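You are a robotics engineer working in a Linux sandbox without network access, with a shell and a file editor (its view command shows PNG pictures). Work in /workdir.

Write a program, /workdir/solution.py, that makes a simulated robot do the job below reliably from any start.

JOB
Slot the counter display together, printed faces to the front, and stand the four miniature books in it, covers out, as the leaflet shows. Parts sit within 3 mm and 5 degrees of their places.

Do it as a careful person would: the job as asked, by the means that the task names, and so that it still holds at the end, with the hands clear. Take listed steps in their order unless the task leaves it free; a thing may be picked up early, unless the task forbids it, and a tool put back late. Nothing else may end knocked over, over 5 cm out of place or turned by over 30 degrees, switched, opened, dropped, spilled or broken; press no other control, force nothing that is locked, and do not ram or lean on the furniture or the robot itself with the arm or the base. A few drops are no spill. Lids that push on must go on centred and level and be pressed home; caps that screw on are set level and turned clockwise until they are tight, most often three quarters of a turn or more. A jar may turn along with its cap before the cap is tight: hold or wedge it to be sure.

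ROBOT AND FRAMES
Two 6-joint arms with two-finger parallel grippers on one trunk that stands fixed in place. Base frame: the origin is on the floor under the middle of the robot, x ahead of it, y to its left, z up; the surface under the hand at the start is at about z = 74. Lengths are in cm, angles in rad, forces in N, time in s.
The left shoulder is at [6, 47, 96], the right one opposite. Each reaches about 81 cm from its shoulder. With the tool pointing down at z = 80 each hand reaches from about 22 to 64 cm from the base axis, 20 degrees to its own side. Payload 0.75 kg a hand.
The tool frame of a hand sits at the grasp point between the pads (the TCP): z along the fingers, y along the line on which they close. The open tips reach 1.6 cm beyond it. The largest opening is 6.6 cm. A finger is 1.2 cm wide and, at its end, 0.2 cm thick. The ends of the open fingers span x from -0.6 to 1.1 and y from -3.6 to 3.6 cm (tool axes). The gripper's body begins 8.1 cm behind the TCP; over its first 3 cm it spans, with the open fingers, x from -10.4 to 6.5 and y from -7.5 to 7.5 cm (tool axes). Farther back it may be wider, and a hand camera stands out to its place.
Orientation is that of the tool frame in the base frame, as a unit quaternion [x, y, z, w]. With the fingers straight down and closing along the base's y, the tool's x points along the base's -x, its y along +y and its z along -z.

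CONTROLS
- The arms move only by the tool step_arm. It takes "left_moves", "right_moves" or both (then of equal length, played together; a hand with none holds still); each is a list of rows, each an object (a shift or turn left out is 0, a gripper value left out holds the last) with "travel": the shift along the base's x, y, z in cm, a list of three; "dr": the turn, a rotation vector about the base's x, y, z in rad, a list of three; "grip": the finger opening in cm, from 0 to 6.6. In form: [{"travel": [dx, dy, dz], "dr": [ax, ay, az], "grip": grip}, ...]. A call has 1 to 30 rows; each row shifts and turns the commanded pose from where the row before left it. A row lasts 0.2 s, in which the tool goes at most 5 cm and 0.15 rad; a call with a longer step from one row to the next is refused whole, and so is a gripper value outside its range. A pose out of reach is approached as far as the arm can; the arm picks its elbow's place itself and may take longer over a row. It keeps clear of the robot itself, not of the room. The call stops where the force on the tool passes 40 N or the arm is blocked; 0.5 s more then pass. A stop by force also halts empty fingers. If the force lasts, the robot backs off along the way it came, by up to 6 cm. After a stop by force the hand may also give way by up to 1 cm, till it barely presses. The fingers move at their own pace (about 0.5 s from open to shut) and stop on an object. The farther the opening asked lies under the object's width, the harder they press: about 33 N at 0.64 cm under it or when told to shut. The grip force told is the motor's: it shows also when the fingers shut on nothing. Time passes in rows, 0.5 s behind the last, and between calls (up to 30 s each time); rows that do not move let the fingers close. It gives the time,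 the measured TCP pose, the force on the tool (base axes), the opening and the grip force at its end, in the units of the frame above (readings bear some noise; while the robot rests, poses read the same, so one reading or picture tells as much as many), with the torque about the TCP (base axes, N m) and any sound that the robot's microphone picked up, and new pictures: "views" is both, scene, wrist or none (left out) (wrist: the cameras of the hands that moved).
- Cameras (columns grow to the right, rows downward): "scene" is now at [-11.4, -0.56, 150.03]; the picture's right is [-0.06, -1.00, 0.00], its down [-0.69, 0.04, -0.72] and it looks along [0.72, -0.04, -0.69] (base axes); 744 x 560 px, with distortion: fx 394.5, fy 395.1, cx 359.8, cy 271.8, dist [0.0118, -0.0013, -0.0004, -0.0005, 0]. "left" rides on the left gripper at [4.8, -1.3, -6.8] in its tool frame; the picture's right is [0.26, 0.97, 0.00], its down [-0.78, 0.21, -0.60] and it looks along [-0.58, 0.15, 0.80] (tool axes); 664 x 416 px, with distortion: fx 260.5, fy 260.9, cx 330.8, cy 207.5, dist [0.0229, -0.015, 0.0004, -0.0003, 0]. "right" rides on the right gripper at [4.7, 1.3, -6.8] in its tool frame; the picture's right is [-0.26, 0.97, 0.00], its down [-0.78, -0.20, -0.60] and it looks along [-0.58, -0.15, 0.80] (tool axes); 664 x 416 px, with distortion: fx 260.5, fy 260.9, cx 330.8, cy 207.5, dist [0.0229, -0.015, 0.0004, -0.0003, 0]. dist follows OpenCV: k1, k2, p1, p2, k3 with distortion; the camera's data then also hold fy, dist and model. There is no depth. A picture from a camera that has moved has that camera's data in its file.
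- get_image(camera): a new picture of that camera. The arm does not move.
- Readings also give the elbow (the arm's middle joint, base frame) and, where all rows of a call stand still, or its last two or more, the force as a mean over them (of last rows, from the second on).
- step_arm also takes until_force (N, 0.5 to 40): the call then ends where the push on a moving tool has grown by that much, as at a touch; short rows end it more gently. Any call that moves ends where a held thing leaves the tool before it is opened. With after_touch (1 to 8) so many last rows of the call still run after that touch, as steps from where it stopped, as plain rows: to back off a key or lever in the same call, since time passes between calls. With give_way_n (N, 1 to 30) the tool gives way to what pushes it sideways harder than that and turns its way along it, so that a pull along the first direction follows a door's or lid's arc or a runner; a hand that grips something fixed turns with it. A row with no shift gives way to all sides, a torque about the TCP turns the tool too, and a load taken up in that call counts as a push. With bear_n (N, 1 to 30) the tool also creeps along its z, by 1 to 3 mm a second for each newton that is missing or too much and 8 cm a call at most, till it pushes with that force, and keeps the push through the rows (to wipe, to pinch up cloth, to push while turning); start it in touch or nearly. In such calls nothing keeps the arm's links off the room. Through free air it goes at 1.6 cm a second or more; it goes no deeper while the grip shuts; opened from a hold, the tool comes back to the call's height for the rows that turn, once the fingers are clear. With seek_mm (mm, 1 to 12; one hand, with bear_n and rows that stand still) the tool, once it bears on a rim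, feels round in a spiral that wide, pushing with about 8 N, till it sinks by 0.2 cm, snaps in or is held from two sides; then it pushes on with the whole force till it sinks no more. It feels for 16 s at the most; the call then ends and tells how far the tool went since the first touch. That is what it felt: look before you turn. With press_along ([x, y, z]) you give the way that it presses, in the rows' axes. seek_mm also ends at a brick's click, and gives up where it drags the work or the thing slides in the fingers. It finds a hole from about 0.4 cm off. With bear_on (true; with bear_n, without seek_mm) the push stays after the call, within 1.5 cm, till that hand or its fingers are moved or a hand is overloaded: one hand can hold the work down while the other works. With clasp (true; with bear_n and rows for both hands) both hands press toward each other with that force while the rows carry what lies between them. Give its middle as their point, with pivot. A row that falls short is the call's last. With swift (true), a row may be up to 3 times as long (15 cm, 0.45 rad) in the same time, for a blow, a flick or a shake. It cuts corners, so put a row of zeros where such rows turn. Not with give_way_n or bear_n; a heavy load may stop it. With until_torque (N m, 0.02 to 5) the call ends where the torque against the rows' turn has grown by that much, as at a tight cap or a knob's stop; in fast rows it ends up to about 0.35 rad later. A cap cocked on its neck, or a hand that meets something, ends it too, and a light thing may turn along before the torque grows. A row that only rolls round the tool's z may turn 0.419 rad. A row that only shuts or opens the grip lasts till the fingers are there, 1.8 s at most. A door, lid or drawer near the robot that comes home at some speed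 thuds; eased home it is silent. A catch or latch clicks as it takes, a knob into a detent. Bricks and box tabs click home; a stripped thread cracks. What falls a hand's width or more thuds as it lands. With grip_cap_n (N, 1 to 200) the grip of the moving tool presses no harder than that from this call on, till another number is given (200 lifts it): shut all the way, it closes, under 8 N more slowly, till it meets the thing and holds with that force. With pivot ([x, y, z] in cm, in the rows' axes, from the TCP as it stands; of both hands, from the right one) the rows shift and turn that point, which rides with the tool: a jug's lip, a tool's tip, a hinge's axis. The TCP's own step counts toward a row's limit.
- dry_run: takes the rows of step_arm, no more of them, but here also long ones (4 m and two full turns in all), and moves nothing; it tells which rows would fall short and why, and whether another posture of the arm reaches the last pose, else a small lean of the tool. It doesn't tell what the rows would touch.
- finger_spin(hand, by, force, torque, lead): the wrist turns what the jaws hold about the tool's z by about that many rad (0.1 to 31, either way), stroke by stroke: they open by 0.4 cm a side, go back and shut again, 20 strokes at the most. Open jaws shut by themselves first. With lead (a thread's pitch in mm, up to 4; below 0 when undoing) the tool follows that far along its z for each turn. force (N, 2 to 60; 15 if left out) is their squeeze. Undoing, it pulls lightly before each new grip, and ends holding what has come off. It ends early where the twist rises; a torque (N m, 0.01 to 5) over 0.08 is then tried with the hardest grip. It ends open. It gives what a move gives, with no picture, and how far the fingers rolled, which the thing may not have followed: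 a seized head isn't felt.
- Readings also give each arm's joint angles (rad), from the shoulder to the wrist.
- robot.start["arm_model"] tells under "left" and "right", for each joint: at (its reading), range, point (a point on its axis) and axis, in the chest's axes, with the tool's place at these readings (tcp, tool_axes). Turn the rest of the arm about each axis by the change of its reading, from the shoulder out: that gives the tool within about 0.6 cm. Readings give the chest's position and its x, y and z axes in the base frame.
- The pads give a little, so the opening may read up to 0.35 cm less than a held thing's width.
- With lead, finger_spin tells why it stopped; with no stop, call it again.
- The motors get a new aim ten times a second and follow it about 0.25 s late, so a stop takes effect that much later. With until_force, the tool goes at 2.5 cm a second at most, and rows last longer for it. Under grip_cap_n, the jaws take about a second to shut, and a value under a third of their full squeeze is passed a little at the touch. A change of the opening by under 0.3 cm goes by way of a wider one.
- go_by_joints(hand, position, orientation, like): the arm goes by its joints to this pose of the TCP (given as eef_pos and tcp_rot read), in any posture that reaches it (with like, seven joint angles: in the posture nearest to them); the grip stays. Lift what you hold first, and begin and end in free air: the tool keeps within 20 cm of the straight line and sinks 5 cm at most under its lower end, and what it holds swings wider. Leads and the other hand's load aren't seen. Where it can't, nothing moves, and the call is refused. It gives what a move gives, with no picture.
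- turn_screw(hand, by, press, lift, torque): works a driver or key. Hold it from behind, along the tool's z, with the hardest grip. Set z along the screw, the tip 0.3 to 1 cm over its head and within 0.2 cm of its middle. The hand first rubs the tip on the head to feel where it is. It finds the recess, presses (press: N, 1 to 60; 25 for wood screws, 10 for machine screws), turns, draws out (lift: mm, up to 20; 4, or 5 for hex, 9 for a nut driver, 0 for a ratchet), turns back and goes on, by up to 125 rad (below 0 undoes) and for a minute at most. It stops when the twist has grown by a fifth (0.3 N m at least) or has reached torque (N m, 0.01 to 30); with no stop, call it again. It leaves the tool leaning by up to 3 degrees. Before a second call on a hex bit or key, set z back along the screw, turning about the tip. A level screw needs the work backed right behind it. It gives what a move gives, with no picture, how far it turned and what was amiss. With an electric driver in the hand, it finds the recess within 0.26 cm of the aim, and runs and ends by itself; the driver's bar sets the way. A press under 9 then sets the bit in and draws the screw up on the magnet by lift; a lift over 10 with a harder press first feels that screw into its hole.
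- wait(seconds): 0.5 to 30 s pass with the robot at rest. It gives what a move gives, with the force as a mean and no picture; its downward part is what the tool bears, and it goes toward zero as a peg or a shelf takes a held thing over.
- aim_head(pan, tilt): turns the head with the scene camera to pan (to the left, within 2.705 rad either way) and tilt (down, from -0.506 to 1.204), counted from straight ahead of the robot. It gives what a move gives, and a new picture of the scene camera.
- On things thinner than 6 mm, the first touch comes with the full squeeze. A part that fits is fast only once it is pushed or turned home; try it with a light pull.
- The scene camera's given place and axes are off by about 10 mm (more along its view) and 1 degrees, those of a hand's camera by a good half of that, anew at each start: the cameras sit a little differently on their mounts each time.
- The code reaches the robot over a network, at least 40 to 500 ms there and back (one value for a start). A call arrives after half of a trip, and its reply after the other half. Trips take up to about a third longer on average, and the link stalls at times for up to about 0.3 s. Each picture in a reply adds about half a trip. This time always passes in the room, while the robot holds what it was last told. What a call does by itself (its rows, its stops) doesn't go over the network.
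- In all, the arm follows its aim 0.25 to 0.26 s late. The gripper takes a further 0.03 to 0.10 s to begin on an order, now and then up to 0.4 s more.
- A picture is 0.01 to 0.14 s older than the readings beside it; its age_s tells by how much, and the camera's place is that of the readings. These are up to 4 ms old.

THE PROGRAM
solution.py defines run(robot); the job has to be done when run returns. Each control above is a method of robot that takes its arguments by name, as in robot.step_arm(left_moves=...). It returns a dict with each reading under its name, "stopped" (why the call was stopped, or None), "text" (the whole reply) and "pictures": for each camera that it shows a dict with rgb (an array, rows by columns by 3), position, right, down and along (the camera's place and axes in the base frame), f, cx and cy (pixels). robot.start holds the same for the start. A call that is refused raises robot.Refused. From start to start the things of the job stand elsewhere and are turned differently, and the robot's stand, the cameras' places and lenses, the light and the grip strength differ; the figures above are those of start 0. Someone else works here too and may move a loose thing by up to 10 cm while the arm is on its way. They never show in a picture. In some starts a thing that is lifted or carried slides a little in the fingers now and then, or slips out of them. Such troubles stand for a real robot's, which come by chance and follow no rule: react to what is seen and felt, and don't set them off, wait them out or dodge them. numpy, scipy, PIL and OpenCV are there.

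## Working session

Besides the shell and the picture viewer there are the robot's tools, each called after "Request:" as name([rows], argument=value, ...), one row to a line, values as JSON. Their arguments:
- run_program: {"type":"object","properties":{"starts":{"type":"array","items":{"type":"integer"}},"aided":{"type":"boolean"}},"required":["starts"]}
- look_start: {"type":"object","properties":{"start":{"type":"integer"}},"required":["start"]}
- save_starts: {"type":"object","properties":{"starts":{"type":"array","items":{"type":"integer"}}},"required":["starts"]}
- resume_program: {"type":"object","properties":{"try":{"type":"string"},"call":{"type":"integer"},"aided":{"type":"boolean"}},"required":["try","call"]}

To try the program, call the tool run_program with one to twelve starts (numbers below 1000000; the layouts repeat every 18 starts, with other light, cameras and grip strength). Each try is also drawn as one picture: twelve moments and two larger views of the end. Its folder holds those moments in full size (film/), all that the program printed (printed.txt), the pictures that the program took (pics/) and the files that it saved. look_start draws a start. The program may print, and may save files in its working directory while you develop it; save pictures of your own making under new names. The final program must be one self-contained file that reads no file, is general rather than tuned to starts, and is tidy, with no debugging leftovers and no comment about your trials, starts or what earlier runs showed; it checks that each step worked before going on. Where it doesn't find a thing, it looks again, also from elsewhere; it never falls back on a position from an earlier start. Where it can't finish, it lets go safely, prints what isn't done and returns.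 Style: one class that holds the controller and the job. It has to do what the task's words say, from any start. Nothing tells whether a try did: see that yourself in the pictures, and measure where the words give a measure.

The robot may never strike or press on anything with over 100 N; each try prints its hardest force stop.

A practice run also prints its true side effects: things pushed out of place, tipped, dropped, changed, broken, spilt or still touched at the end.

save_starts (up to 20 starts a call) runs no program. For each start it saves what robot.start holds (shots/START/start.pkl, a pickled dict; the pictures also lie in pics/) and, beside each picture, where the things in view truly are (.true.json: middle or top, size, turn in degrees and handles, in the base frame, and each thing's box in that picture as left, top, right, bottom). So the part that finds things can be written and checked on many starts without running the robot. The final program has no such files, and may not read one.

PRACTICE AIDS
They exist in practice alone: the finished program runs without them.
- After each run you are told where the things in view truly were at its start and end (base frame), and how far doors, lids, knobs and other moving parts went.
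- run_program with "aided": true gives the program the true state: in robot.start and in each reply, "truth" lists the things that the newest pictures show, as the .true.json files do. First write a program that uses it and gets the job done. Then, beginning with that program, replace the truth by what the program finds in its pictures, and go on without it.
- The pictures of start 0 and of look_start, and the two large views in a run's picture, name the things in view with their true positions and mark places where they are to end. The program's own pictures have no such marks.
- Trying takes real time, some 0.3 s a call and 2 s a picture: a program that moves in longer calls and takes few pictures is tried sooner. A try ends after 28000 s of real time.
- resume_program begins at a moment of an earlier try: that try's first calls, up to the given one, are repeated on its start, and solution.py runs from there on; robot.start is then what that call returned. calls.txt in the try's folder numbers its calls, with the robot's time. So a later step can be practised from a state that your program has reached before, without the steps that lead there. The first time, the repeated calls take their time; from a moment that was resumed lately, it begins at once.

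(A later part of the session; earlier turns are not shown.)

Request:
run_program(starts=[124,125,126,127,128,129,130,131,132,133,134,135], aided=true)

```text
start 124: the program ran to its end; ended at 1095 s after 587 calls; force stops 0; side effects: none; picture: runs/031_start124/film.png
truly, at the start (base frame, cm): display plinth middle [53.8, -1.2, 75.0], turned -63.0 degrees; side panel middle [50.7, 25.9, 82.5], turned -92.0 degrees; side panel middle [50.5, 18.9, 82.5], turned -92.0 degrees; front lip middle [34.3, -27.0, 76.6], turned -87.0 degrees; middle panel middle [54.1, -26.0, 79.2], turned -87.0 degrees; back panel middle [59.9, -25.7, 83.3], turned -87.0 degrees; card step middle [34.9, 0.5, 77.0], turned 100.0 degrees; header sign middle [47.8, -26.3, 78.8], turned -87.0 degrees; red miniature book middle [40.0, 18.4, 78.9], turned 178.0 degrees; green miniature book middle [33.8, 28.0, 78.9], turned 178.0 degrees; yellow miniature book middle [39.5, 26.7, 78.9], turned -5.0 degrees; blue miniature book middle [33.5, 18.6, 78.9], turned 178.0 degrees; cross panel holder middle [47.3, -26.3, 75.0], turned -87.0 degrees; side panel holder middle [44.6, 22.9, 75.1], turned -92.0 degrees; counter display leaflet middle [76.5, -5.1, 87.3], turned -90.0 degrees
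truly, at the end (base frame, cm): display plinth middle [36.7, -3.4, 75.0], turned -146.0 degrees; side panel middle [30.4, -7.6, 82.3], turned -146.0 degrees; side panel middle [42.9, 0.8, 82.3], turned -146.0 degrees; front lip middle [34.0, 0.3, 77.8], turned -146.0 degrees; middle panel middle [36.2, -2.8, 80.4], turned -146.0 degrees; back panel middle [38.7, -6.6, 84.5], turned -146.0 degrees; card step middle [37.5, -4.7, 79.0], turned -146.0 degrees; header sign middle [38.7, -6.6, 95.0], turned -146.0 degrees; red miniature book middle [40.5, -2.7, 86.1], turned 126.0 degrees; green miniature book middle [34.5, -6.7, 86.1], turned 124.0 degrees; yellow miniature book middle [38.1, 0.8, 80.1], turned 123.0 degrees; blue miniature book middle [32.2, -3.2, 80.1], turned 125.0 degrees; cross panel holder middle [47.3, -26.3, 75.0], turned -87.0 degrees; side panel holder middle [44.7, 22.9, 75.1], turned -92.0 degrees
The display is assembled and the books are in it.

start 125: the program ran to its end; ended at 896 s after 486 calls; force stops 0; side effects: none; picture: runs/031_start125/film.png
truly, at the start (base frame, cm): display plinth middle [52.5, -5.1, 75.0], turned -63.0 degrees; side panel middle [52.6, 27.8, 82.5], turned -84.0 degrees; side panel middle [53.2, 20.9, 82.5], turned -84.0 degrees; front lip middle [35.0, -32.8, 76.6], turned -85.0 degrees; middle panel middle [54.8, -31.2, 79.2], turned -85.0 degrees; back panel middle [60.5, -30.7, 83.3], turned -85.0 degrees; card step middle [29.3, -29.7, 77.0], turned 87.0 degrees; header sign middle [48.5, -31.7, 78.8], turned -85.0 degrees; red miniature book middle [42.9, 19.0, 78.9], turned -174.0 degrees; green miniature book middle [33.8, 28.8, 78.9], turned -114.0 degrees; yellow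 miniature book middle [42.0, 28.4, 78.9], turned -174.0 degrees; blue miniature book middle [36.4, 18.4, 78.9], turned -174.0 degrees; cross panel holder middle [48.0, -31.7, 75.0], turned -85.0 degrees; side panel holder middle [46.9, 24.1, 75.1], turned -84.0 degrees
truly, at the end (base frame, cm): display plinth middle [35.9, -5.3, 75.0], turned -148.0 degrees; side panel middle [29.6, -9.3, 82.3], turned -147.0 degrees; side panel middle [42.2, -1.2, 82.3], turned -147.0 degrees; front lip middle [33.4, -1.3, 77.8], turned -147.0 degrees; middle panel middle [35.5, -4.5, 80.4], turned -147.0 degrees; back panel middle [38.0, -8.4, 84.5], turned -147.0 degrees; card step middle [36.8, -6.5, 79.0], turned -147.0 degrees; header sign middle [37.9, -8.5, 95.0], turned -148.0 degrees; red miniature book middle [39.7, -4.6, 86.1], turned 123.0 degrees; green miniature book middle [33.7, -8.5, 86.1], turned 123.0 degrees; yellow miniature book middle [37.5, -1.1, 80.1], turned 123.0 degrees; blue miniature book middle [31.4, -4.9, 80.1], turned 123.0 degrees; cross panel holder middle [48.0, -31.7, 75.0], turned -85.0 degrees; side panel holder middle [46.9, 24.1, 75.1], turned -84.0 degrees
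The display is assembled and the books are in it.

start 126: the program ran to its end; ended at 1052 s after 462 calls; force stops 0; side effects: none; picture: runs/031_start126/film.png
truly, at the start (base frame, cm): display plinth middle [55.6, 0.5, 75.0], turned 172.0 degrees; side panel middle [54.1, 24.6, 82.5], turned -95.0 degrees; side panel middle [53.4, 17.7, 82.5], turned -95.0 degrees; front lip middle [35.5, -30.0, 76.6], turned -87.0 degrees; middle panel middle [55.2, -28.8, 79.2], turned -87.0 degrees; back panel middle [61.0, -28.5, 83.3], turned -87.0 degrees; card step middle [35.7, -1.2, 77.0], turned -29.0 degrees; header sign middle [49.0, -29.2, 78.8], turned -87.0 degrees; red miniature book middle [42.9, 17.8, 78.9], turned 175.0 degrees; green miniature book middle [38.9, 27.4, 78.9], turned -19.0 degrees; yellow miniature book middle [43.8, 27.2, 78.9], turned 175.0 degrees; blue miniature book middle [36.4, 18.5, 78.9], turned 175.0 degrees; side panel holder middle [47.8, 22.1, 75.1], turned -95.0 degrees; cross panel holder middle [48.5, -29.3, 75.0], turned -87.0 degrees
truly, at the end (base frame, cm): display plinth middle [36.4, -5.6, 75.0], turned -146.0 degrees; side panel middle [30.1, -9.8, 82.3], turned -146.0 degrees; side panel middle [42.6, -1.4, 82.3], turned -146.0 degrees; front lip middle [33.8, -1.8, 77.8], turned -146.0 degrees; middle panel middle [35.9, -4.9, 80.4], turned -146.0 degrees; back panel middle [38.4, -8.8, 84.5], turned -146.0 degrees; card step middle [37.2, -6.9, 79.0], turned 34.0 degrees; header sign middle [38.4, -8.7, 95.0], turned -146.0 degrees; red miniature book middle [40.1, -4.8, 86.1], turned 125.0 degrees; green miniature book middle [34.2, -8.8, 86.1], turned 124.0 degrees; yellow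 miniature book middle [37.9, -1.3, 80.1], turned 124.0 degrees; blue miniature book middle [31.9, -5.4, 80.1], turned 125.0 degrees; cross panel holder middle [48.4, -29.3, 75.0], turned -87.0 degrees; side panel holder middle [47.8, 22.1, 75.1], turned -95.0 degrees
The display is assembled and the books are in it.

start 127: the program ran to its end; ended at 863 s after 452 calls; force stops 0; side effects: none; picture: runs/031_start127/film.png
truly, at the start (base frame, cm): display plinth middle [56.9, 3.0, 75.0], turned 85.0 degrees; side panel middle [57.2, 30.4, 82.5], turned -96.0 degrees; side panel middle [56.5, 23.4, 82.5], turned -96.0 degrees; front lip middle [39.5, -21.4, 76.6], turned -90.0 degrees; middle panel middle [59.3, -21.3, 79.2], turned -90.0 degrees; back panel middle [65.1, -21.2, 83.3], turned -90.0 degrees; card step middle [46.0, -21.4, 77.8], turned -90.0 degrees; header sign middle [53.0, -21.3, 78.8], turned -90.0 degrees; red miniature book middle [46.0, 23.7, 78.9], turned 174.0 degrees; green miniature book middle [40.5, 33.7, 78.9], turned 174.0 degrees; yellow miniature book middle [46.9, 33.0, 78.9], turned 174.0 degrees; blue miniature book middle [39.5, 24.4, 78.9], turned 174.0 degrees; cross panel holder middle [52.5, -21.3, 75.0], turned -90.0 degrees; side panel holder middle [50.9, 27.9, 75.1], turned -96.0 degrees
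truly, at the end (base frame, cm): display plinth middle [39.8, 1.8, 75.0], turned -150.0 degrees; side panel middle [33.3, -2.0, 82.3], turned -150.0 degrees; side panel middle [46.2, 5.5, 82.3], turned -150.0 degrees; front lip middle [37.5, 5.8, 77.8], turned -150.0 degrees; middle panel middle [39.4, 2.5, 80.4], turned -150.0 degrees; back panel middle [41.7, -1.5, 84.5], turned -150.0 degrees; card step middle [40.5, 0.4, 79.0], turned 30.0 degrees; header sign middle [41.6, -1.6, 95.0], turned -150.0 degrees; red miniature book middle [43.6, 2.2, 86.1], turned 121.0 degrees; green miniature book middle [37.3, -1.4, 86.1], turned 120.0 degrees; yellow miniature book middle [41.4, 6.0, 80.1], turned 120.0 degrees; blue miniature book middle [35.3, 2.2, 80.1], turned 120.0 degrees; side panel holder middle [50.9, 27.9, 75.1], turned -96.0 degrees; cross panel holder middle [52.5, -21.3, 75.0], turned -90.0 degrees
The display is assembled and the books are in it.

start 128: the program ran to its end; ended at 1230 s after 552 calls; force stops 0; side effects: none; picture: runs/031_start128/film.png
truly, at the start (base frame, cm): display plinth middle [55.7, 5.1, 75.0], turned 103.0 degrees; side panel middle [53.8, 32.5, 82.5], turned -91.0 degrees; side panel middle [53.8, 25.5, 82.5], turned -91.0 degrees; front lip middle [35.4, -25.9, 76.6], turned -95.0 degrees; middle panel middle [55.1, -27.7, 79.2], turned -95.0 degrees; back panel middle [60.9, -28.3, 83.3], turned -95.0 degrees; card step middle [38.1, -4.2, 77.0], turned 102.0 degrees; header sign middle [48.9, -27.2, 78.8], turned -95.0 degrees; red miniature book middle [42.1, 23.6, 78.9], turned -112.0 degrees; green miniature book middle [34.9, 33.3, 78.9], turned -111.0 degrees; yellow miniature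 book middle [42.5, 33.2, 78.9], turned -139.0 degrees; blue miniature book middle [36.7, 24.9, 78.9], turned 179.0 degrees; side panel holder middle [47.8, 29.4, 75.1], turned -91.0 degrees; cross panel holder middle [48.4, -27.1, 75.0], turned -95.0 degrees
truly, at the end (base frame, cm): display plinth middle [35.3, -3.9, 75.0], turned -149.0 degrees; side panel middle [28.9, -7.7, 82.3], turned -149.0 degrees; side panel middle [41.8, 0.0, 82.3], turned -149.0 degrees; front lip middle [33.0, 0.1, 77.8], turned -149.0 degrees; middle panel middle [35.0, -3.2, 80.4], turned -149.0 degrees; back panel middle [37.3, -7.1, 84.5], turned -149.0 degrees; card step middle [36.2, -5.3, 79.0], turned -149.0 degrees; header sign middle [37.4, -7.1, 95.0], turned -149.0 degrees; red miniature book middle [39.2, -3.3, 86.1], turned 121.0 degrees; green miniature book middle [33.0, -7.0, 86.1], turned 121.0 degrees; yellow miniature book middle [37.1, 0.3, 80.1], turned 122.0 degrees; blue miniature book middle [30.9, -3.4, 80.1], turned 121.0 degrees; side panel holder middle [47.8, 29.4, 75.1], turned -91.0 degrees; cross panel holder middle [48.3, -27.1, 75.0], turned -95.0 degrees
The display is assembled and the books are in it.

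start 129: the program ran to its end; ended at 961 s after 490 calls; force stops 0; side effects: none; picture: runs/031_start129/film.png
truly, at the start (base frame, cm): display plinth middle [48.7, -12.1, 75.0], turned -24.0 degrees; side panel middle [53.4, 17.2, 82.5], turned -93.0 degrees; side panel middle [53.0, 10.2, 82.5], turned -93.0 degrees; front lip middle [33.6, -45.3, 76.6], turned -77.0 degrees; middle panel middle [52.9, -41.0, 79.2], turned -77.0 degrees; back panel middle [58.5, -39.7, 83.3], turned -77.0 degrees; card step middle [31.8, -16.6, 77.0], turned -86.0 degrees; header sign middle [46.8, -42.4, 78.8], turned -77.0 degrees; red miniature book middle [43.7, 10.8, 78.9], turned -19.0 degrees; green miniature book middle [36.6, 19.8, 78.9], turned 177.0 degrees; yellow miniature book middle [43.1, 19.4, 78.9], turned 177.0 degrees; blue miniature book middle [36.0, 10.4, 78.9], turned 177.0 degrees; cross panel holder middle [46.3, -42.5, 75.0], turned -77.0 degrees; side panel holder middle [47.3, 14.5, 75.1], turned -93.0 degrees
truly, at the end (base frame, cm): display plinth middle [35.6, -8.2, 75.0], turned -146.0 degrees; side panel middle [29.4, -12.4, 82.3], turned -146.0 degrees; side panel middle [41.8, -4.0, 82.3], turned -146.0 degrees; front lip middle [33.1, -4.4, 77.8], turned -146.0 degrees; middle panel middle [35.1, -7.5, 80.4], turned -146.0 degrees; back panel middle [37.7, -11.4, 84.5], turned -146.0 degrees; card step middle [36.5, -9.4, 79.0], turned 34.0 degrees; header sign middle [37.6, -11.5, 95.0], turned -146.0 degrees; red miniature book middle [39.4, -7.3, 86.1], turned 124.0 degrees; green miniature book middle [33.5, -11.4, 86.1], turned 124.0 degrees; yellow miniature book middle [37.2, -3.9, 80.1],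 turned 124.0 degrees; blue miniature book middle [31.2, -7.9, 80.1], turned 125.0 degrees; cross panel holder middle [46.2, -42.5, 75.0], turned -77.0 degrees; side panel holder middle [47.3, 14.5, 75.1], turned -93.0 degrees
Trouble: the right arm was stopped: stopped in row 15 (right hand): the held thing left the tool; the commanded pose is now the measured one
The display is assembled and the books are in it.

start 130: the program ran to its end; ended at 848 s after 504 calls; force stops 0; side effects: none; picture: runs/031_start130/film.png
truly, at the start (base frame, cm): display plinth middle [46.2, -12.7, 75.0], turned 173.0 degrees; side panel middle [59.8, 14.6, 82.5], turned -100.0 degrees; side panel middle [58.6, 7.7, 82.5], turned -100.0 degrees; front lip middle [41.2, -39.8, 76.6], turned -77.0 degrees; middle panel middle [60.5, -35.4, 79.2], turned -77.0 degrees; back panel middle [66.1, -34.2, 83.3], turned -77.0 degrees; card step middle [43.9, -31.2, 77.8], turned 99.0 degrees; header sign middle [54.3, -36.8, 78.8], turned -77.0 degrees; red miniature book middle [48.1, 8.6, 78.9], turned 170.0 degrees; green miniature book middle [43.3, 18.9, 78.9], turned 170.0 degrees; yellow miniature book middle [49.7, 17.9, 78.9], turned 170.0 degrees; blue miniature book middle [41.2, 7.1, 78.9], turned 158.0 degrees; cross panel holder middle [53.8, -36.9, 75.0], turned -77.0 degrees; side panel holder middle [53.4, 12.5, 75.1], turned -100.0 degrees
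truly, at the end (base frame, cm): display plinth middle [40.8, -10.7, 75.0], turned -150.0 degrees; side panel middle [34.3, -14.4, 82.3], turned -150.0 degrees; side panel middle [47.3, -6.9, 82.3], turned -150.0 degrees; front lip middle [41.2, -39.8, 76.6], turned -77.0 degrees; middle panel middle [60.5, -35.4, 79.2], turned -77.0 degrees; back panel middle [66.1, -34.2, 83.3], turned -77.0 degrees; card step middle [43.9, -31.2, 77.8], turned 99.0 degrees; header sign middle [54.3, -36.8, 78.8], turned -77.0 degrees; red miniature book middle [48.1, 8.6, 78.9], turned 170.0 degrees; green miniature book middle [43.3, 18.9, 78.9], turned 170.0 degrees; yellow miniature book middle [49.7, 17.9, 78.9], turned 170.0 degrees; blue miniature book middle [41.2, 7.1, 78.9], turned 158.0 degrees; cross panel holder middle [53.8, -36.9, 75.0], turned -77.0 degrees; side panel holder middle [53.4, 12.5, 75.1], turned -100.0 degrees
Trouble: the plinth does not come to its place
Trouble: the plinth does not come to its place
Trouble: the plinth does not come to its place
Trouble: the right side does not go home
Trouble: the left hand cannot reach
Trouble: the left hand finds no free way
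Trouble: the left hand finds no free way
Trouble: the left hand finds no free way
Trouble: the left hand finds no free way
Trouble: the left hand finds no free way
Not in place: right side, step, back, middle, lip, header, red, green, yellow, blue

start 131: the program ran to its end; ended at 1145 s after 546 calls; force stops 0; side effects: none; picture: runs/031_start131/film.png
truly, at the start (base frame, cm): display plinth middle [47.7, -5.4, 75.0], turned 22.0 degrees; side panel middle [51.5, 21.5, 82.5], turned -89.0 degrees; side panel middle [51.6, 14.5, 82.5], turned -89.0 degrees; front lip middle [34.6, -36.3, 76.6], turned -83.0 degrees; middle panel middle [54.2, -33.9, 79.2], turned -83.0 degrees; back panel middle [60.0, -33.3, 83.3], turned -83.0 degrees; card step middle [41.7, -43.5, 77.8], turned -64.0 degrees; header sign middle [48.0, -34.7, 78.8], turned -83.0 degrees; red miniature book middle [41.1, 13.6, 78.9], turned -179.0 degrees; green miniature book middle [34.4, 20.8, 78.9], turned 57.0 degrees; yellow miniature book middle [41.0, 23.0, 78.9], turned -179.0 degrees; blue miniature book middle [34.6, 13.5, 78.9], turned -179.0 degrees; side panel holder middle [45.5, 18.3, 75.1], turned -89.0 degrees; cross panel holder middle [47.5, -34.7, 75.0], turned -83.0 degrees
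truly, at the end (base frame, cm): display plinth middle [35.1, -6.2, 75.0], turned -146.0 degrees; side panel middle [28.9, -10.4, 82.3], turned -146.0 degrees; side panel middle [41.3, -2.1, 82.3], turned -146.0 degrees; front lip middle [32.5, -2.5, 77.8], turned -146.0 degrees; middle panel middle [34.6, -5.6, 80.4], turned -146.0 degrees; back panel middle [37.2, -9.4, 84.5], turned -146.0 degrees; card step middle [35.9, -7.5, 79.0], turned 34.0 degrees; header sign middle [37.3, -9.4, 95.0], turned -146.0 degrees; red miniature book middle [39.0, -5.5, 86.1], turned 126.0 degrees; green miniature book middle [33.0, -9.5, 86.1], turned 125.0 degrees; yellow miniature book middle [36.5, -1.9, 80.1], turned 124.0 degrees; blue miniature book middle [30.7, -6.0, 80.1], turned 125.0 degrees; cross panel holder middle [47.5, -34.7, 75.0], turned -83.0 degrees; side panel holder middle [45.6, 18.3, 75.1], turned -89.0 degrees
The display is assembled and the books are in it.

start 132: the program ran to its end; ended at 897 s after 478 calls; force stops 0; side effects: none; picture: runs/031_start132/film.png
truly, at the start (base frame, cm): display plinth middle [53.1, -3.4, 75.0], turned -61.0 degrees; side panel middle [51.6, 26.9, 82.5], turned -95.0 degrees; side panel middle [50.9, 19.9, 82.5], turned -95.0 degrees; front lip middle [35.3, -32.1, 76.6], turned -89.0 degrees; middle panel middle [55.1, -31.7, 79.2], turned -89.0 degrees; back panel middle [60.9, -31.6, 83.3], turned -89.0 degrees; card step middle [30.3, -41.4, 77.0], turned 89.0 degrees; header sign middle [48.8, -31.8, 78.8], turned -89.0 degrees; red miniature book middle [40.4, 20.1, 78.9], turned 175.0 degrees; green miniature book middle [34.8, 30.1, 78.9], turned 175.0 degrees; yellow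 miniature book middle [41.3, 29.4, 78.9], turned 175.0 degrees; blue miniature book middle [35.1, 18.7, 78.9], turned -180.0 degrees; cross panel holder middle [48.3, -31.8, 75.0], turned -89.0 degrees; side panel holder middle [45.3, 24.3, 75.1], turned -95.0 degrees
truly, at the end (base frame, cm): display plinth middle [36.1, -5.8, 75.0], turned -146.0 degrees; side panel middle [29.9, -9.9, 82.3], turned -146.0 degrees; side panel middle [42.4, -1.6, 82.3], turned -146.0 degrees; front lip middle [33.6, -2.0, 77.8], turned -146.0 degrees; middle panel middle [35.7, -5.1, 80.4], turned -146.0 degrees; back panel middle [38.3, -8.9, 84.5], turned -146.0 degrees; card step middle [37.0, -7.1, 79.0], turned -146.0 degrees; header sign middle [38.2, -9.0, 95.0], turned -146.0 degrees; red miniature book middle [40.0, -5.0, 86.1], turned 125.0 degrees; green miniature book middle [34.0, -8.9, 86.1], turned 124.0 degrees; yellow miniature book middle [37.6, -1.6, 80.1], turned 124.0 degrees; blue miniature book middle [31.7, -5.5, 80.1], turned 124.0 degrees; cross panel holder middle [48.3, -31.8, 75.0], turned -89.0 degrees; side panel holder middle [45.3, 24.3, 75.1], turned -95.0 degrees
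The display is assembled and the books are in it.

start 133: the program ran to its end; ended at 838 s after 445 calls; force stops 0; side effects: none; picture: runs/031_start133/film.png
truly, at the start (base frame, cm): display plinth middle [49.1, -9.2, 75.0], turned -114.0 degrees; side panel middle [47.6, 22.2, 82.5], turned -93.0 degrees; side panel middle [47.3, 15.2, 82.5], turned -93.0 degrees; front lip middle [29.6, -38.8, 76.6], turned -80.0 degrees; middle panel middle [49.0, -35.3, 79.2], turned -80.0 degrees; back panel middle [54.7, -34.3, 83.3], turned -80.0 degrees; card step middle [32.2, -9.2, 77.0], turned -84.0 degrees; header sign middle [42.8, -36.4, 78.8], turned -80.0 degrees; red miniature book middle [36.7, 14.9, 78.9], turned 177.0 degrees; green miniature book middle [30.7, 24.6, 78.9], turned 177.0 degrees; yellow miniature book middle [37.2, 24.3, 78.9], turned 177.0 degrees; blue miniature book middle [30.2, 15.2, 78.9], turned 177.0 degrees; side panel holder middle [41.5, 19.3, 75.1], turned -93.0 degrees; cross panel holder middle [42.3, -36.5, 75.0], turned -80.0 degrees; counter display leaflet middle [72.7, -6.2, 87.3], turned -87.0 degrees
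truly, at the end (base frame, cm): display plinth middle [36.7, -6.5, 75.0], turned -150.0 degrees; side panel middle [30.2, -10.3, 82.3], turned -150.0 degrees; side panel middle [43.2, -2.7, 82.3], turned -150.0 degrees; front lip middle [34.4, -2.5, 77.8], turned -149.0 degrees; middle panel middle [36.3, -5.8, 80.4], turned -150.0 degrees; back panel middle [38.6, -9.7, 84.5], turned -150.0 degrees; card step middle [37.6, -7.8, 79.0], turned 30.0 degrees; header sign middle [38.7, -9.7, 95.0], turned -150.0 degrees; red miniature book middle [40.5, -6.0, 86.1], turned 121.0 degrees; green miniature book middle [34.4, -9.6, 86.1], turned 121.0 degrees; yellow miniature book middle [38.4, -2.2, 80.1], turned 121.0 degrees; blue miniature book middle [32.3, -5.9, 80.1], turned 121.0 degrees; cross panel holder middle [42.3, -36.5, 75.0], turned -80.0 degrees; side panel holder middle [41.5, 19.3, 75.1], turned -93.0 degrees
The display is assembled and the books are in it.

start 134: the program ran to its end; ended at 855 s after 441 calls; force stops 0; side effects: none; picture: runs/031_start134/film.png
truly, at the start (base frame, cm): display plinth middle [46.6, -2.2, 75.0], turned -87.0 degrees; side panel middle [59.5, 24.3, 82.5], turned -102.0 degrees; side panel middle [58.0, 17.4, 82.5], turned -102.0 degrees; front lip middle [39.8, -30.3, 76.6], turned -80.0 degrees; middle panel middle [59.3, -26.8, 79.2], turned -80.0 degrees; back panel middle [65.0, -25.8, 83.3], turned -80.0 degrees; card step middle [44.0, -24.8, 77.8], turned 108.0 degrees; header sign middle [53.1, -27.9, 78.8], turned -80.0 degrees; red miniature book middle [47.6, 18.8, 78.9], turned 168.0 degrees; green miniature book middle [43.2, 29.4, 78.9], turned 168.0 degrees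; yellow miniature book middle [49.6, 28.0, 78.9], turned 168.0 degrees; blue miniature book middle [39.8, 19.2, 78.9], turned -106.0 degrees; cross panel holder middle [52.6, -28.0, 75.0], turned -80.0 degrees; side panel holder middle [53.0, 22.5, 75.1], turned -102.0 degrees
truly, at the end (base frame, cm): display plinth middle [40.6, -4.9, 75.0], turned -145.0 degrees; side panel middle [34.4, -9.3, 82.3], turned -145.0 degrees; side panel middle [46.7, -0.6, 82.3], turned -145.0 degrees; front lip middle [37.9, -1.2, 77.8], turned -145.0 degrees; middle panel middle [40.1, -4.3, 80.4], turned -145.0 degrees; back panel middle [42.7, -8.1, 84.5], turned -145.0 degrees; card step middle [41.5, -6.1, 79.0], turned -145.0 degrees; header sign middle [42.8, -8.0, 95.0], turned -144.0 degrees; red miniature book middle [44.4, -4.1, 86.1], turned 126.0 degrees; green miniature book middle [38.6, -8.2, 86.1], turned 126.0 degrees; yellow miniature book middle [42.0, -0.7, 80.1], turned 125.0 degrees; blue miniature book middle [36.1, -4.8, 80.1], turned 126.0 degrees; cross panel holder middle [52.9, -28.0, 75.0], turned -80.0 degrees; side panel holder middle [53.0, 22.5, 75.1], turned -102.0 degrees
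The display is assembled and the books are in it.

start 135: the program ran to its end; ended at 1003 s after 475 calls; force stops 0; side effects: none; picture: runs/031_start135/film.png
truly, at the start (base frame, cm): display plinth middle [48.4, -0.6, 75.0], turned 148.0 degrees; side panel middle [47.6, 27.0, 82.5], turned -95.0 degrees; side panel middle [47.1, 20.0, 82.5], turned -95.0 degrees; front lip middle [28.3, -27.9, 76.6], turned -85.0 degrees; middle panel middle [48.0, -26.2, 79.2], turned -85.0 degrees; back panel middle [53.8, -25.7, 83.3], turned -85.0 degrees; card step middle [34.8, -27.3, 77.8], turned -85.0 degrees; header sign middle [41.8, -26.7, 78.8], turned -85.0 degrees; red miniature book middle [36.5, 20.0, 78.9], turned 175.0 degrees; green miniature book middle [30.8, 29.9, 78.9], turned 175.0 degrees; yellow miniature book middle [37.3, 29.4, 78.9], turned 175.0 degrees; blue miniature book middle [30.1, 20.5, 78.9], turned 175.0 degrees; cross panel holder middle [41.3, -26.8, 75.0], turned -85.0 degrees; side panel holder middle [41.4, 24.4, 75.1], turned -95.0 degrees; counter display leaflet middle [72.4, -3.5, 87.3], turned -91.0 degrees
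truly, at the end (base frame, cm): display plinth middle [35.4, -4.5, 75.0], turned -149.0 degrees; side panel middle [29.0, -8.3, 82.3], turned -150.0 degrees; side panel middle [41.9, -0.7, 82.3], turned -150.0 degrees; front lip middle [33.1, -0.5, 77.8], turned -149.0 degrees; middle panel middle [35.0, -3.8, 80.4], turned -150.0 degrees; back panel middle [37.4, -7.8, 84.5], turned -150.0 degrees; card step middle [36.2, -5.8, 79.0], turned 30.0 degrees; header sign middle [37.4, -7.9, 95.0], turned -150.0 degrees; red miniature book middle [39.3, -4.0, 86.1], turned 121.0 degrees; green miniature book middle [33.1, -7.6, 86.1], turned 121.0 degrees; yellow miniature book middle [37.1, -0.4, 80.1], turned 121.0 degrees; blue miniature book middle [30.9, -4.0, 80.1], turned 121.0 degrees; cross panel holder middle [41.3, -26.8, 75.0], turned -85.0 degrees; side panel holder middle [41.4, 24.4, 75.1], turned -95.0 degrees
The display is assembled and the books are in it.
```

```bash
cd /workdir; ./sm 031 | cut -c1-260; W=190 ./lg2 031_start130 | grep -vE "^\[[0-9]+ [0-9]+s\] (lip|header|middle|back|red|green|yellow|blue|cross holder|side holder|step) " | head -190
```

```text
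== runs/031_start124
put-step left side@159(.01) right side@248(.00) step@348(.10) back@470(.04) middle@563(.00) lip@640(.00) header@732(.00) red@790(.17) red@826(.08) yellow@902(.09) green@963(.04) blue@1034(.22) blue@1075(.06) left side [-.01 -.01 -.] right side [-.04 -.07 -.] s
  The display is assembled and the books are in it. 

== runs/031_start125
left side@137(.00) right side@231(.02) step@300(.05) back@384(.05) middle@460(.00) lip@542(.02) header@611(.18) header@648(.04) red@705(.08) yellow@757(.09) green@816(.04) blue@876(.14) left side [-.14 .02 .] yaw 1 right side [.05 .04 .] yaw 1 step [-.13 -.01 
  The display is assembled and the books are in it. 

== runs/031_start126
put-step left side@233(.04) right side@292(.01) step@385(.07) back@474(.05) middle@571(.02) lip@666(.00) header@732(.00) red@794(.08) yellow@877(.11) green@954(.05) blue@1026(.07) left side [-.01 -.01 -.] right side [-.04 -.07 -.] step [.06 .03 .] yaw -180 bac
  The display is assembled and the books are in it. 

== runs/031_start127
left side@140(.04) right side@194(.00) step@266(.14) back@346(.04) middle@424(.01) lip@510(.02) header@588(.01) red@669(.08) yellow@722(.15) blue@786(.04) green@843(.08) left side [0 -.11 .] right side [.04 -.03 .] step [.09 .06 .] yaw -180 back [. .01 .] midd
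  The display is assembled and the books are in it. 

== runs/031_start128
put-step left side@192(.05) right side@257(.01) step@351(.09) back@478(.07) middle@575(.04) lip@669(.03) header@737(.07) yellow@833(.05) green@925(.22) green@975(.09) blue@1049(.05) red@1143(.31) red@1202(.08) left side [. .08 .] right side [-.04 .06 .] step [
  The display is assembled and the books are in it. 

== runs/031_start129
put-step 
  Trouble: the right arm was stopped: stopped in row 15 (right hand): the held thing left the tool; the commanded pose is now the measured one 
  at [assemble, set_plinth, set_plinth, drag, drag, play, send] left side@188(.01) right side@245(.03) step@320(.15) back@417(.04) middle@498(.00) lip@590(.03) header@649(.12) yellow@707(.11) green@765(.12) blue@840(.12) put-red red@939(.15) left side [-.01 -.
  The display is assembled and the books are in it. 

== runs/031_start130

  Trouble: the plinth does not come to its place 
  at [assemble, set_plinth, set_plinth] 
  Trouble: the plinth does not come to its place 
  at [assemble, set_plinth, set_plinth] 
  Trouble: the plinth does not come to its place 
  at [assemble, set_plinth, set_plinth] left side@628(.02) 
  Trouble: the right side does not go home 
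  at [assemble, fit_in, fit_in, lower] 
  Trouble: the left hand cannot reach 
  at [assemble, fit_in, fit_in, let_go, slide, slide, path_for] 
  Trouble: the left hand finds no free way 
  at [take_stock, take_stock, park, travel] 
  Trouble: the left hand finds no free way 
  at [take_stock, take_stock, park, travel] 
  Trouble: the left hand finds no free way 
  at [take_stock, take_stock, park, travel] 
  Trouble: the left hand finds no free way 
  at [take_stock, take_stock, park, travel] 
  Trouble: the left hand finds no free way 
  at [take_stock, take_stock, park, travel] left side [-.04 .03 .] right side [-.05 .02 .] 
  Not in place: right side, step, back, middle, lip, header, red, green, yellow, blue 

== runs/031_start131
left side@203(.00) right side@268(.04) step@370(.15) back@467(.08) middle@559(.01) lip@634(.02) header@699(.07) red@762(.09) yellow@841(.20) yellow@903(.22) yellow@960(.10) green@1038(.07) blue@1118(.05) left side [.07 -.07 -.] right side [.01 .01 -.] step [.0
  The display is assembled and the books are in it. 

== runs/031_start132
left side@133(.04) right side@183(.00) step@260(.10) back@345(.07) middle@451(.00) lip@525(.00) header@575(.02) red@662(.11) yellow@723(.09) blue@780(.04) green@840(.18) green@872(.14) left side [.04 .07 -.] right side [-.07 .07 -.] step [-.02 .08 .] back [-.0
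  The display is assembled and the books are in it. 

== runs/031_start133
put-step left side@155(.04) right side@206(.01) step@287(.05) back@373(.05) middle@455(.00) lip@534(.00) header@588(.06) red@650(.10) yellow@708(.11) green@767(.04) blue@818(.14) left side [-.04 .03 .] right side [.04 -.03 .] step [-.13 .08 .] yaw -180 back [-
  The display is assembled and the books are in it. 

== runs/031_start134
put-step left side@155(.01) right side@207(.08) step@283(.07) back@359(.04) middle@440(.02) lip@525(.00) header@588(.02) red@649(.05) yellow@708(.06) blue@779(.08) green@835(.14) left side [-.02 -.04 -.] right side [.05 -.1 -.] step [-.05 0 .] back [.12 .03 -.
  The display is assembled and the books are in it. 

== runs/031_start135
left side@143(.03) right side@204(.00) step@286(.14) back@374(.07) middle@470(.00) lip@557(.00) header@638(.05) red@719(.10) yellow@793(.17) yellow@834(.08) green@894(.13) blue@979(.13) left side [.09 .03 .] yaw -1 right side [-.04 .06 .] yaw -1 step [-.02 .03
  The display is assembled and the books are in it. 

[4 8s] reckon left [8. 0 . -2. -10. .]
[5 11s] reckon right [4. 0 . -8. 0 4.]
[10 11s] fit#1 scene+left+right cross holder 232/0.74 moved [.04 -.03 0 .01 .01 -.04] err [-.08 -1.06 -.] -.5 8.1s
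[10 11s] left side [58.78 7.14 74.8] -10 err [.12 -.97 -.01] -.1 
[10 11s] right side [59.93 14.08 74.79] -10 err [.06 -.99 -.03] .0 
[10 11s] plinth [46.17 -13.61 74.01] 173 err [-.03 -.91 .01] -.2 [.42 9.]
[10 11s] DRAG [46.17 -13.61] 173 to [41. -11.24]
[13 38s] fit#2 right+scene plinth 205/0.24 moved [. 0 . 0 . .] err [-.03 -.91 .01] -.2 1.6s
[13 38s] fit#3 right+scene plinth 251/0.43 moved [.7 -.16 0 -.01 .01 .5] err [-.71 -.66 .01] .3 1.4s
[14 42s] stroke r miss [-.05 .09 -.02] rot [-.1 0 .6]
[16 42s] fit#4 right+scene plinth 203/0.51 moved [-.37 .06 0 . 0 -.24] err [-.34 -.76 .01] .1 2.0s
[17 47s] THRUST r miss [-.02 -.11 .14] rot [.1 -.1 -.2]
[18 48s] gap right .0 -> .02
[20 50s] gap right 2.7 -> 2.7
[23 52s] fit#5 right+scene plinth 152/0.60 moved [-.1 .03 0 0 0 -.13] err [-.25 -.81 .01] -.0 .4s
[23 52s] DRAG [45.95 -13.51] 173 to [41. -11.24]
[24 56s] reckon right [. 0 . 0 . 6.]
[26 56s] fit#6 right+scene plinth 336/0.62 moved [-.18 .05 0 0 0 .26] err [-.08 -.88 .01] .2 .6s
[27 59s] stroke r miss [.03 .06 -.11] rot [.3 0 -.5]
[29 59s] fit#7 right+scene plinth 327/0.71 moved [-.03 -.26 0 0 0 .15] err [-.01 -.63 .02] .4 .9s
[30 62s] stroke r miss [-.1 -.24 .49] rot [.5 -.4 .1]
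[31 65s] stroke r miss [-.03 .21 -.21] rot [-.2 .2 .3]
[32 68s] stroke r miss [-.07 .15 .02] rot [0 0 .2]
[33 70s] stroke r miss [.05 -.06 .05] rot [0 0 -.]
[34 74s] THRUST r miss [.13 .04 -.27] rot [-.4 .3 -.1]
[35 75s] gap right .0 -> .0
[37 76s] gap right 2.7 -> 2.7
[40 78s] fit#8 right+scene plinth 341/0.72 moved [-.07 .11 0 0 0 -.04] err [.04 -.75 .02] .3 .4s
[40 78s] DRAG [46.24 -13.45] 173 to [41. -11.24]
[41 82s] reckon right [-4. 0 . 3. 0 -10.]
[43 82s] fit#9 right+scene plinth 178/0.60 moved [.08 -.03 0 0 0 -.12] err [-.04 -.71 .02] .2 .3s
[44 86s] stroke r miss [.12 .08 -.2] rot [-.4 .5 .4]
[46 86s] fit#10 right+scene plinth 211/0.55 moved [-.04 .08 0 . 0 -.1] err [-.01 -.79 .02] .1 .9s
[47 90s] THRUST r miss [.03 .02 -.17] rot [-.4 .1 -.1]
[48 91s] gap right .0 -> .0
[50 93s] gap right 2.7 -> 2.73
[53 94s] fit#11 right+scene plinth 167/0.58 moved [.02 -.01 0 0 0 -.08] err [-.02 -.78 .02] .0 .5s
[53 94s] DRAG [46.18 -13.48] 173 to [41. -11.24]
[54 97s] reckon right [. 0 . 0 2. .]
[56 97s] fit#12 right+scene plinth 173/0.67 moved [-.04 0 0 0 . -.] err [.02 -.78 .02] .0 .5s
[57 101s] stroke r miss [-.01 .15 -.06] rot [.1 -.1 -.2]
[59 101s] fit#13 right+scene plinth 236/0.49 moved [-.05 .1 0 0 0 -.15] err [.06 -.89 .02] -.1 .4s
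[60 104s] stroke r miss [.11 .14 -.01] rot [.1 .3 .]
[61 106s] stroke r miss [.02 .17 -.01] rot [0 0 -.1]
[62 109s] stroke r miss [.16 .19 -.21] rot [-.4 .2 -.4]
[63 111s] stroke r miss [.06 .17 -.11] rot [-.4 -.1 -.8]
[64 115s] THRUST r miss [-.15 .06 .05] rot [0 -.7 -1.]
[65 116s] gap right .0 -> .01
[67 118s] gap right 2.7 -> 2.69
[70 120s] fit#14 right+scene plinth 185/0.69 moved [.01 -.04 0 0 . -.04] err [.05 -.85 .02] -.2 .6s
[70 120s] DRAG [46.25 -13.55] 173 to [41. -11.24]
[73 122s] fit#15 right+scene plinth 189/0.57 moved [.08 -.02 0 . 0 .11] err [-.03 -.82 .02] -.0 .3s
[74 126s] stroke r miss [-.11 .09 -.03] rot [-.3 -.4 .1]
[76 126s] fit#16 right+scene plinth 186/0.64 moved [-.03 .03 0 0 . .09] err [0 -.85 .02] .1 .4s
[77 129s] stroke r miss [-.02 .06 .07] rot [.2 -.3 -.3]
[78 132s] THRUST r miss [-.13 .08 .02] rot [.4 -.6 -.1]
[79 134s] gap right .0 -> .0
[81 135s] gap right 2.7 -> 2.71
[84 137s] fit#17 right+scene plinth 165/0.64 moved [0 -.06 0 0 0 -.05] err [.01 -.78 .02] .0 .6s
[84 137s] DRAG [46.21 -13.48] 173 to [41. -11.24]
[87 140s] fit#18 right+scene plinth 290/0.77 moved [-.06 .13 0 0 0 .16] err [.05 -.92 .02] .2 .4s
[88 144s] stroke r miss [-.03 .05 .02] rot [.1 -.2 -.2]
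[90 144s] fit#19 right+scene plinth 253/0.75 moved [.02 .08 0 0 0 -.03] err [.03 -1. .02] .1 .4s
[91 148s] stroke r miss [0 .06 -.08] rot [-.3 .2 -.1]
[92 151s] THRUST r miss [-.04 .01 .2] rot [.2 -.2 -.1]
[93 152s] gap right .0 -> .0
[95 154s] gap right 2.7 -> 2.69
[98 156s] fit#20 right+scene plinth 303/0.73 moved [-.03 -.03 0 0 0 .04] err [.06 -.97 .02] .2 .4s
[98 156s] DRAG [46.26 -13.67] 173 to [41. -11.24]
[99 159s] reckon right [. 0 -3. 0 . .]
[101 159s] fit#21 right+scene plinth 177/0.59 moved [.06 -.11 0 . 0 -.25] err [.02 -.85 .02] -.1 1.1s
[102 163s] stroke r miss [-.19 -.02 .08] rot [.3 -.2 -.1]
[104 163s] fit#22 right+scene plinth 205/0.56 moved [-.01 .01 0 . 0 .15] err [.03 -.86 .02] .1 1.3s
[105 168s] THRUST r miss [.1 .05 -.18] rot [. .4 -.1]
[106 169s] gap right .0 -> .0
[108 171s] gap right 2.7 -> 2.71
[111 173s] fit#23 right+scene plinth 174/0.59 moved [.02 -.02 0 0 0 -.16] err [.02 -.83 .02] -.1 .4s
!! Trouble: the plinth does not come to its place
!! at ['assemble', 'set_plinth', 'set_plinth']
[112 175s] RECOVER
[113 181s] reckon right [-1. 0 . 0 . -4.]
[116 181s] fit#24 scene+left+right cross holder 224/0.73 moved [.17 -.03 0 .01 0 -.15] err [-.08 -1.24 -.] -.6 1.4s
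[116 181s] left side [58.89 6.96 74.8] -10 err [.22 -1.15 -.01] -.2 
[116 181s] right side [60.05 13.92 74.78] -10 err [.18 -1.16 -.03] -.0 
[116 181s] plinth [46.19 -13.78 74.02] 173 err [-.01 -1.08 .02] -.2 [1. 9.]
[116 181s] DRAG [46.19 -13.78] 173 to [41. -11.4]
[117 189s] reckon right [. 0 -5. 0 7. .]
[119 189s] fit#25 right+scene plinth 333/0.62 moved [.05 -.36 0 0 0 .57] err [-.01 -.72 .02] .4 2.5s
[120 193s] stroke r miss [.05 .02 .24] rot [-.2 0 .1]
[122 193s] fit#26 right+scene plinth 357/0.73 moved [-.08 .12 0 0 0 -.26] err [.06 -.85 .02] .1 .5s
[123 197s] stroke r miss [-.01 .02 .04] rot [.1 -.1 .]
[124 200s] THRUST r miss [-.12 -.1 .21] rot [.2 -.2 .1]
[125 201s] gap right .0 -> .02
[127 203s] gap right 2.7 -> 2.72
[130 205s] fit#27 right+scene plinth 330/0.72 moved [-.03 .06 0 0 0 .03] err [.08 -.9 .02] .1 .6s
[130 205s] DRAG [46.28 -13.6] 173 to [41. -11.4]
[133 209s] fit#28 right+scene plinth 189/0.70 moved [.01 -.01 0 0 . -.08] err [.07 -.9 .02] .1 .5s
[134 213s] stroke r miss [.02 .13 -.27] rot [-.2 .8 .]
[136 213s] fit#29 right+scene plinth 237/0.50 moved [-.05 .14 0 0 0 -.17] err [.1 -1.04 .02] -.1 .4s
[137 217s] THRUST r miss [-.38 -.02 .35] rot [.9 -.8 .1]
[138 220s] wiggle .2
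[139 224s] wiggle .35
[140 225s] gap right .0 -> .0
[142 226s] gap right 2.7 -> 2.69
[145 228s] fit#30 right+scene plinth 142/0.69 moved [.02 -.02 0 0 0 -.04] err [.08 -1.02 .02] -.2 .3s
[145 228s] DRAG [46.28 -13.72] 173 to [41. -11.4]
[148 231s] fit#31 right+scene plinth 174/0.63 moved [.08 -.05 0 . 0 .1] err [.01 -.96 .02] -.1 .4s
[149 234s] stroke r miss [-.14 -.04 -.07] rot [.2 -.2 .]
[151 234s] fit#32 right+scene plinth 195/0.59 moved [-.02 -.01 0 0 . .03] err [.03 -.95 .02] -.0 .3s
[152 239s] THRUST r miss [-.04 0 .08] rot [.1 -.1 .1]
[153 240s] gap right .0 -> .01
[155 242s] gap right 2.7 -> 2.71
[158 244s] fit#33 right+scene plinth 159/0.64 moved [.02 0 0 0 0 -.1] err [.01 -.95 .02] -.1 .3s
[158 244s] DRAG [46.21 -13.65] 173 to [41. -11.4]
[159 247s] reckon right [0 0 -3. 0 . 3.]
[161 247s] fit#34 right+scene plinth 289/0.75 moved [-.07 .08 0 0 0 .17] err [.08 -1.04 .02] .1 .5s
[162 250s] stroke r miss [.02 -.07 .15] rot [.1 -.4 -.5]
[164 250s] fit#35 right+scene plinth 263/0.74 moved [.02 .06 0 0 0 -.02] err [.05 -1.1 .02] .0 .4s
[165 255s] THRUST r miss [-.11 -.17 .03] rot [0 -.1 -.6]
[166 256s] gap right .0 -> .0
[168 258s] gap right 2.7 -> 2.7
[171 260s] fit#36 right+scene plinth 279/0.75 moved [0 -.03 0 0 0 .03] err [.05 -1.07 .02] .1 .6s
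[171 260s] DRAG [46.25 -13.77] 173 to [41. -11.4]
[174 263s] fit#37 right+scene plinth 148/0.62 moved [.01 -.04 0 . 0 -.22] err [.04 -1.03 .02] -.1 .4s
[175 266s] stroke r miss [.06 -.05 -.05] rot [.1 .3 -.1]
[177 266s] fit#38 right+scene plinth 205/0.55 moved [.01 -.02 0 . 0 .13] err [.04 -1. .02] -.0 .3s
[178 271s] THRUST r miss [-.33 -.11 .08] rot [.6 -.3 .3]
[179 272s] gap right .0 -> .01
[181 273s] gap right 2.7 -> 2.72
[184 275s] fit#39 right+scene plinth 162/0.62 moved [-.01 -.06 0 0 0 -.07] err [.05 -.94 .02] -.1 .4s
[184 275s] DRAG [46.25 -13.64] 173 to [41. -11.4]
[187 278s] fit#40 right+scene plinth 172/0.68 moved [-.03 .03 0 0 . -.05] err [.08 -.98 .02] -.1 .5s
[188 281s] stroke r miss [.04 0 .04] rot [.2 .3 .1]
[190 281s] fit#41 right+scene plinth 227/0.50 moved [-.03 .05 0 0 0 -.07] err [.1 -1.03 .02] -.2 .7s
[191 286s] THRUST r miss [-.13 -.24 .12] rot [.7 .3 .1]
[192 287s] gap right .0 -> .0
[194 289s] gap right 2.7 -> 2.71
[197 291s] fit#42 right+scene plinth 159/0.73 moved [.03 -.02 0 0 0 -.06] err [.08 -1.01 .02] -.3 .8s
[197 291s] DRAG [46.28 -13.71] 173 to [41. -11.4]
[200 294s] fit#43 right+scene plinth 175/0.63 moved [.06 -.03 0 0 0 .09] err [.02 -.97 .02] -.2 .3s
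[201 297s] stroke r miss [-.03 .03 -.04] rot [-.1 .1 -.2]
[203 297s] fit#44 right+scene plinth 194/0.61 moved [-.02 0 0 0 . .06] err [.04 -.97 .02] -.1 .3s
[204 301s] THRUST r miss [.19 .04 -.11] rot [-.1 .4 -.4]
[205 302s] gap right .0 -> .0
[207 304s] gap right 2.7 -> 2.69
[210 306s] fit#45 right+scene plinth 166/0.60 moved [-.02 -.04 0 0 0 -.05] err [.07 -.93 .02] -.2 .3s
!! Trouble: the plinth does not come to its place
!! at ['assemble', 'set_plinth', 'set_plinth']
[211 308s] RECOVER
[215 314s] fit#46 scene+left+right cross holder 222/0.73 moved [.19 -.05 0 .01 0 -.1] err [-.09 -1.43 -.] -.7 1.4s
[215 314s] left side [58.97 6.76 74.8] -10 err [.31 -1.34 -.01] -.3 
[215 314s] right side [60.1 13.73 74.78] -10 err [.23 -1.34 -.03] -.1 
[215 314s] plinth [46.22 -13.95 74.03] 173 err [.02 -1.25 .03] -.3 [1.63 9.]
[215 314s] DRAG [46.22 -13.95] 173 to [41. -11.59]
[218 322s] fit#47 right+scene plinth 332/0.57 moved [.05 -.36 0 0 0 .66] err [.02 -.89 .03] .3 .4s
[219 326s] stroke r miss [-.11 -.35 .52] rot [.5 -.1 -.]
[221 326s] fit#48 right+scene plinth 344/0.68 moved [-.08 .06 0 0 0 -.34] err [.09 -.95 .03] -.0 .5s
[222 329s] stroke r miss [-.09 .13 -.11] rot [-.3 -.3 .]
[223 332s] stroke r miss [-.05 -.11 .01] rot [.2 0 .]
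[224 334s] stroke r miss [-.06 -.13 .27] rot [.5 -.4 .]
[225 337s] stroke r miss [-.21 -.14 .16] rot [.5 -.4 -.2]
[226 340s] THRUST r miss [-.01 .08 -.06] rot [-.1 0 -.5]
[227 342s] gap right .0 -> .0
[229 343s] gap right 2.7 -> 2.7
[232 345s] fit#49 right+scene plinth 350/0.68 moved [.01 .07 0 0 0 .] err [.06 -1.02 .03] -.0 .6s
[232 345s] DRAG [46.26 -13.72] 173 to [41. -11.59]
[233 348s] reckon right [-1. 0 0 0 2. -6.]
[235 348s] fit#50 right+scene plinth 300/0.74 moved [-.01 .13 0 0 0 .1] err [.05 -1.15 .03] .1 .7s
[236 352s] stroke r miss [-.12 -.15 .25] rot [.1 0 -.2]
[238 352s] fit#51 right+scene plinth 256/0.72 moved [-.03 .09 0 0 0 .02] err [.07 -1.24 .03] .1 .4s
[239 355s] stroke r miss [-.09 -.12 .16] rot [0 .3 -.1]
[240 358s] stroke r miss [-.03 -.11 .07] rot [.4 .1 .2]
[241 360s] stroke r miss [.02 -.04 .01] rot [0 .4 .6]
[242 364s] THRUST r miss [-.04 -.16 .1] rot [.4 .1 .9]
[243 365s] gap right .0 -> .0
[245 366s] gap right 2.7 -> 2.7
[248 368s] fit#52 right+scene plinth 285/0.76 moved [-.01 -.02 0 0 0 -.13] err [.08 -1.23 .03] -.0 .8s
[248 368s] DRAG [46.28 -13.93] 173 to [41. -11.59]
[249 372s] reckon right [. 0 . 0 . 3.]
[251 372s] fit#53 right+scene plinth 182/0.56 moved [.03 -.07 0 . 0 -.22] err [.06 -1.16 .03] -.2 .3s
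[252 376s] stroke r miss [-.01 -.03 -.01] rot [-.2 0 -.3]
[254 376s] fit#54 right+scene plinth 212/0.54 moved [.01 0 . 0 . .12] err [.05 -1.16 .03] -.1 .3s
[255 380s] THRUST r miss [.12 -.01 -.12] rot [-.1 .2 -.6]
[256 381s] gap right .0 -> .0
[258 383s] gap right 2.7 -> 2.69
[261 385s] fit#55 right+scene plinth 180/0.57 moved [.01 -.04 0 0 0 -.17] err [.05 -1.12 .03] -.3 .4s
[261 385s] DRAG [46.25 -13.82] 173 to [41. -11.59]
[262 387s] reckon right [. 0 6. 0 0 .]
[264 387s] fit#56 right+scene plinth 201/0.70 moved [-.05 0 0 0 . -.07] err [.09 -1.12 .03] -.4 .3s
[265 390s] stroke r miss [.22 .18 -.14] rot [-.3 .6 -.]
```

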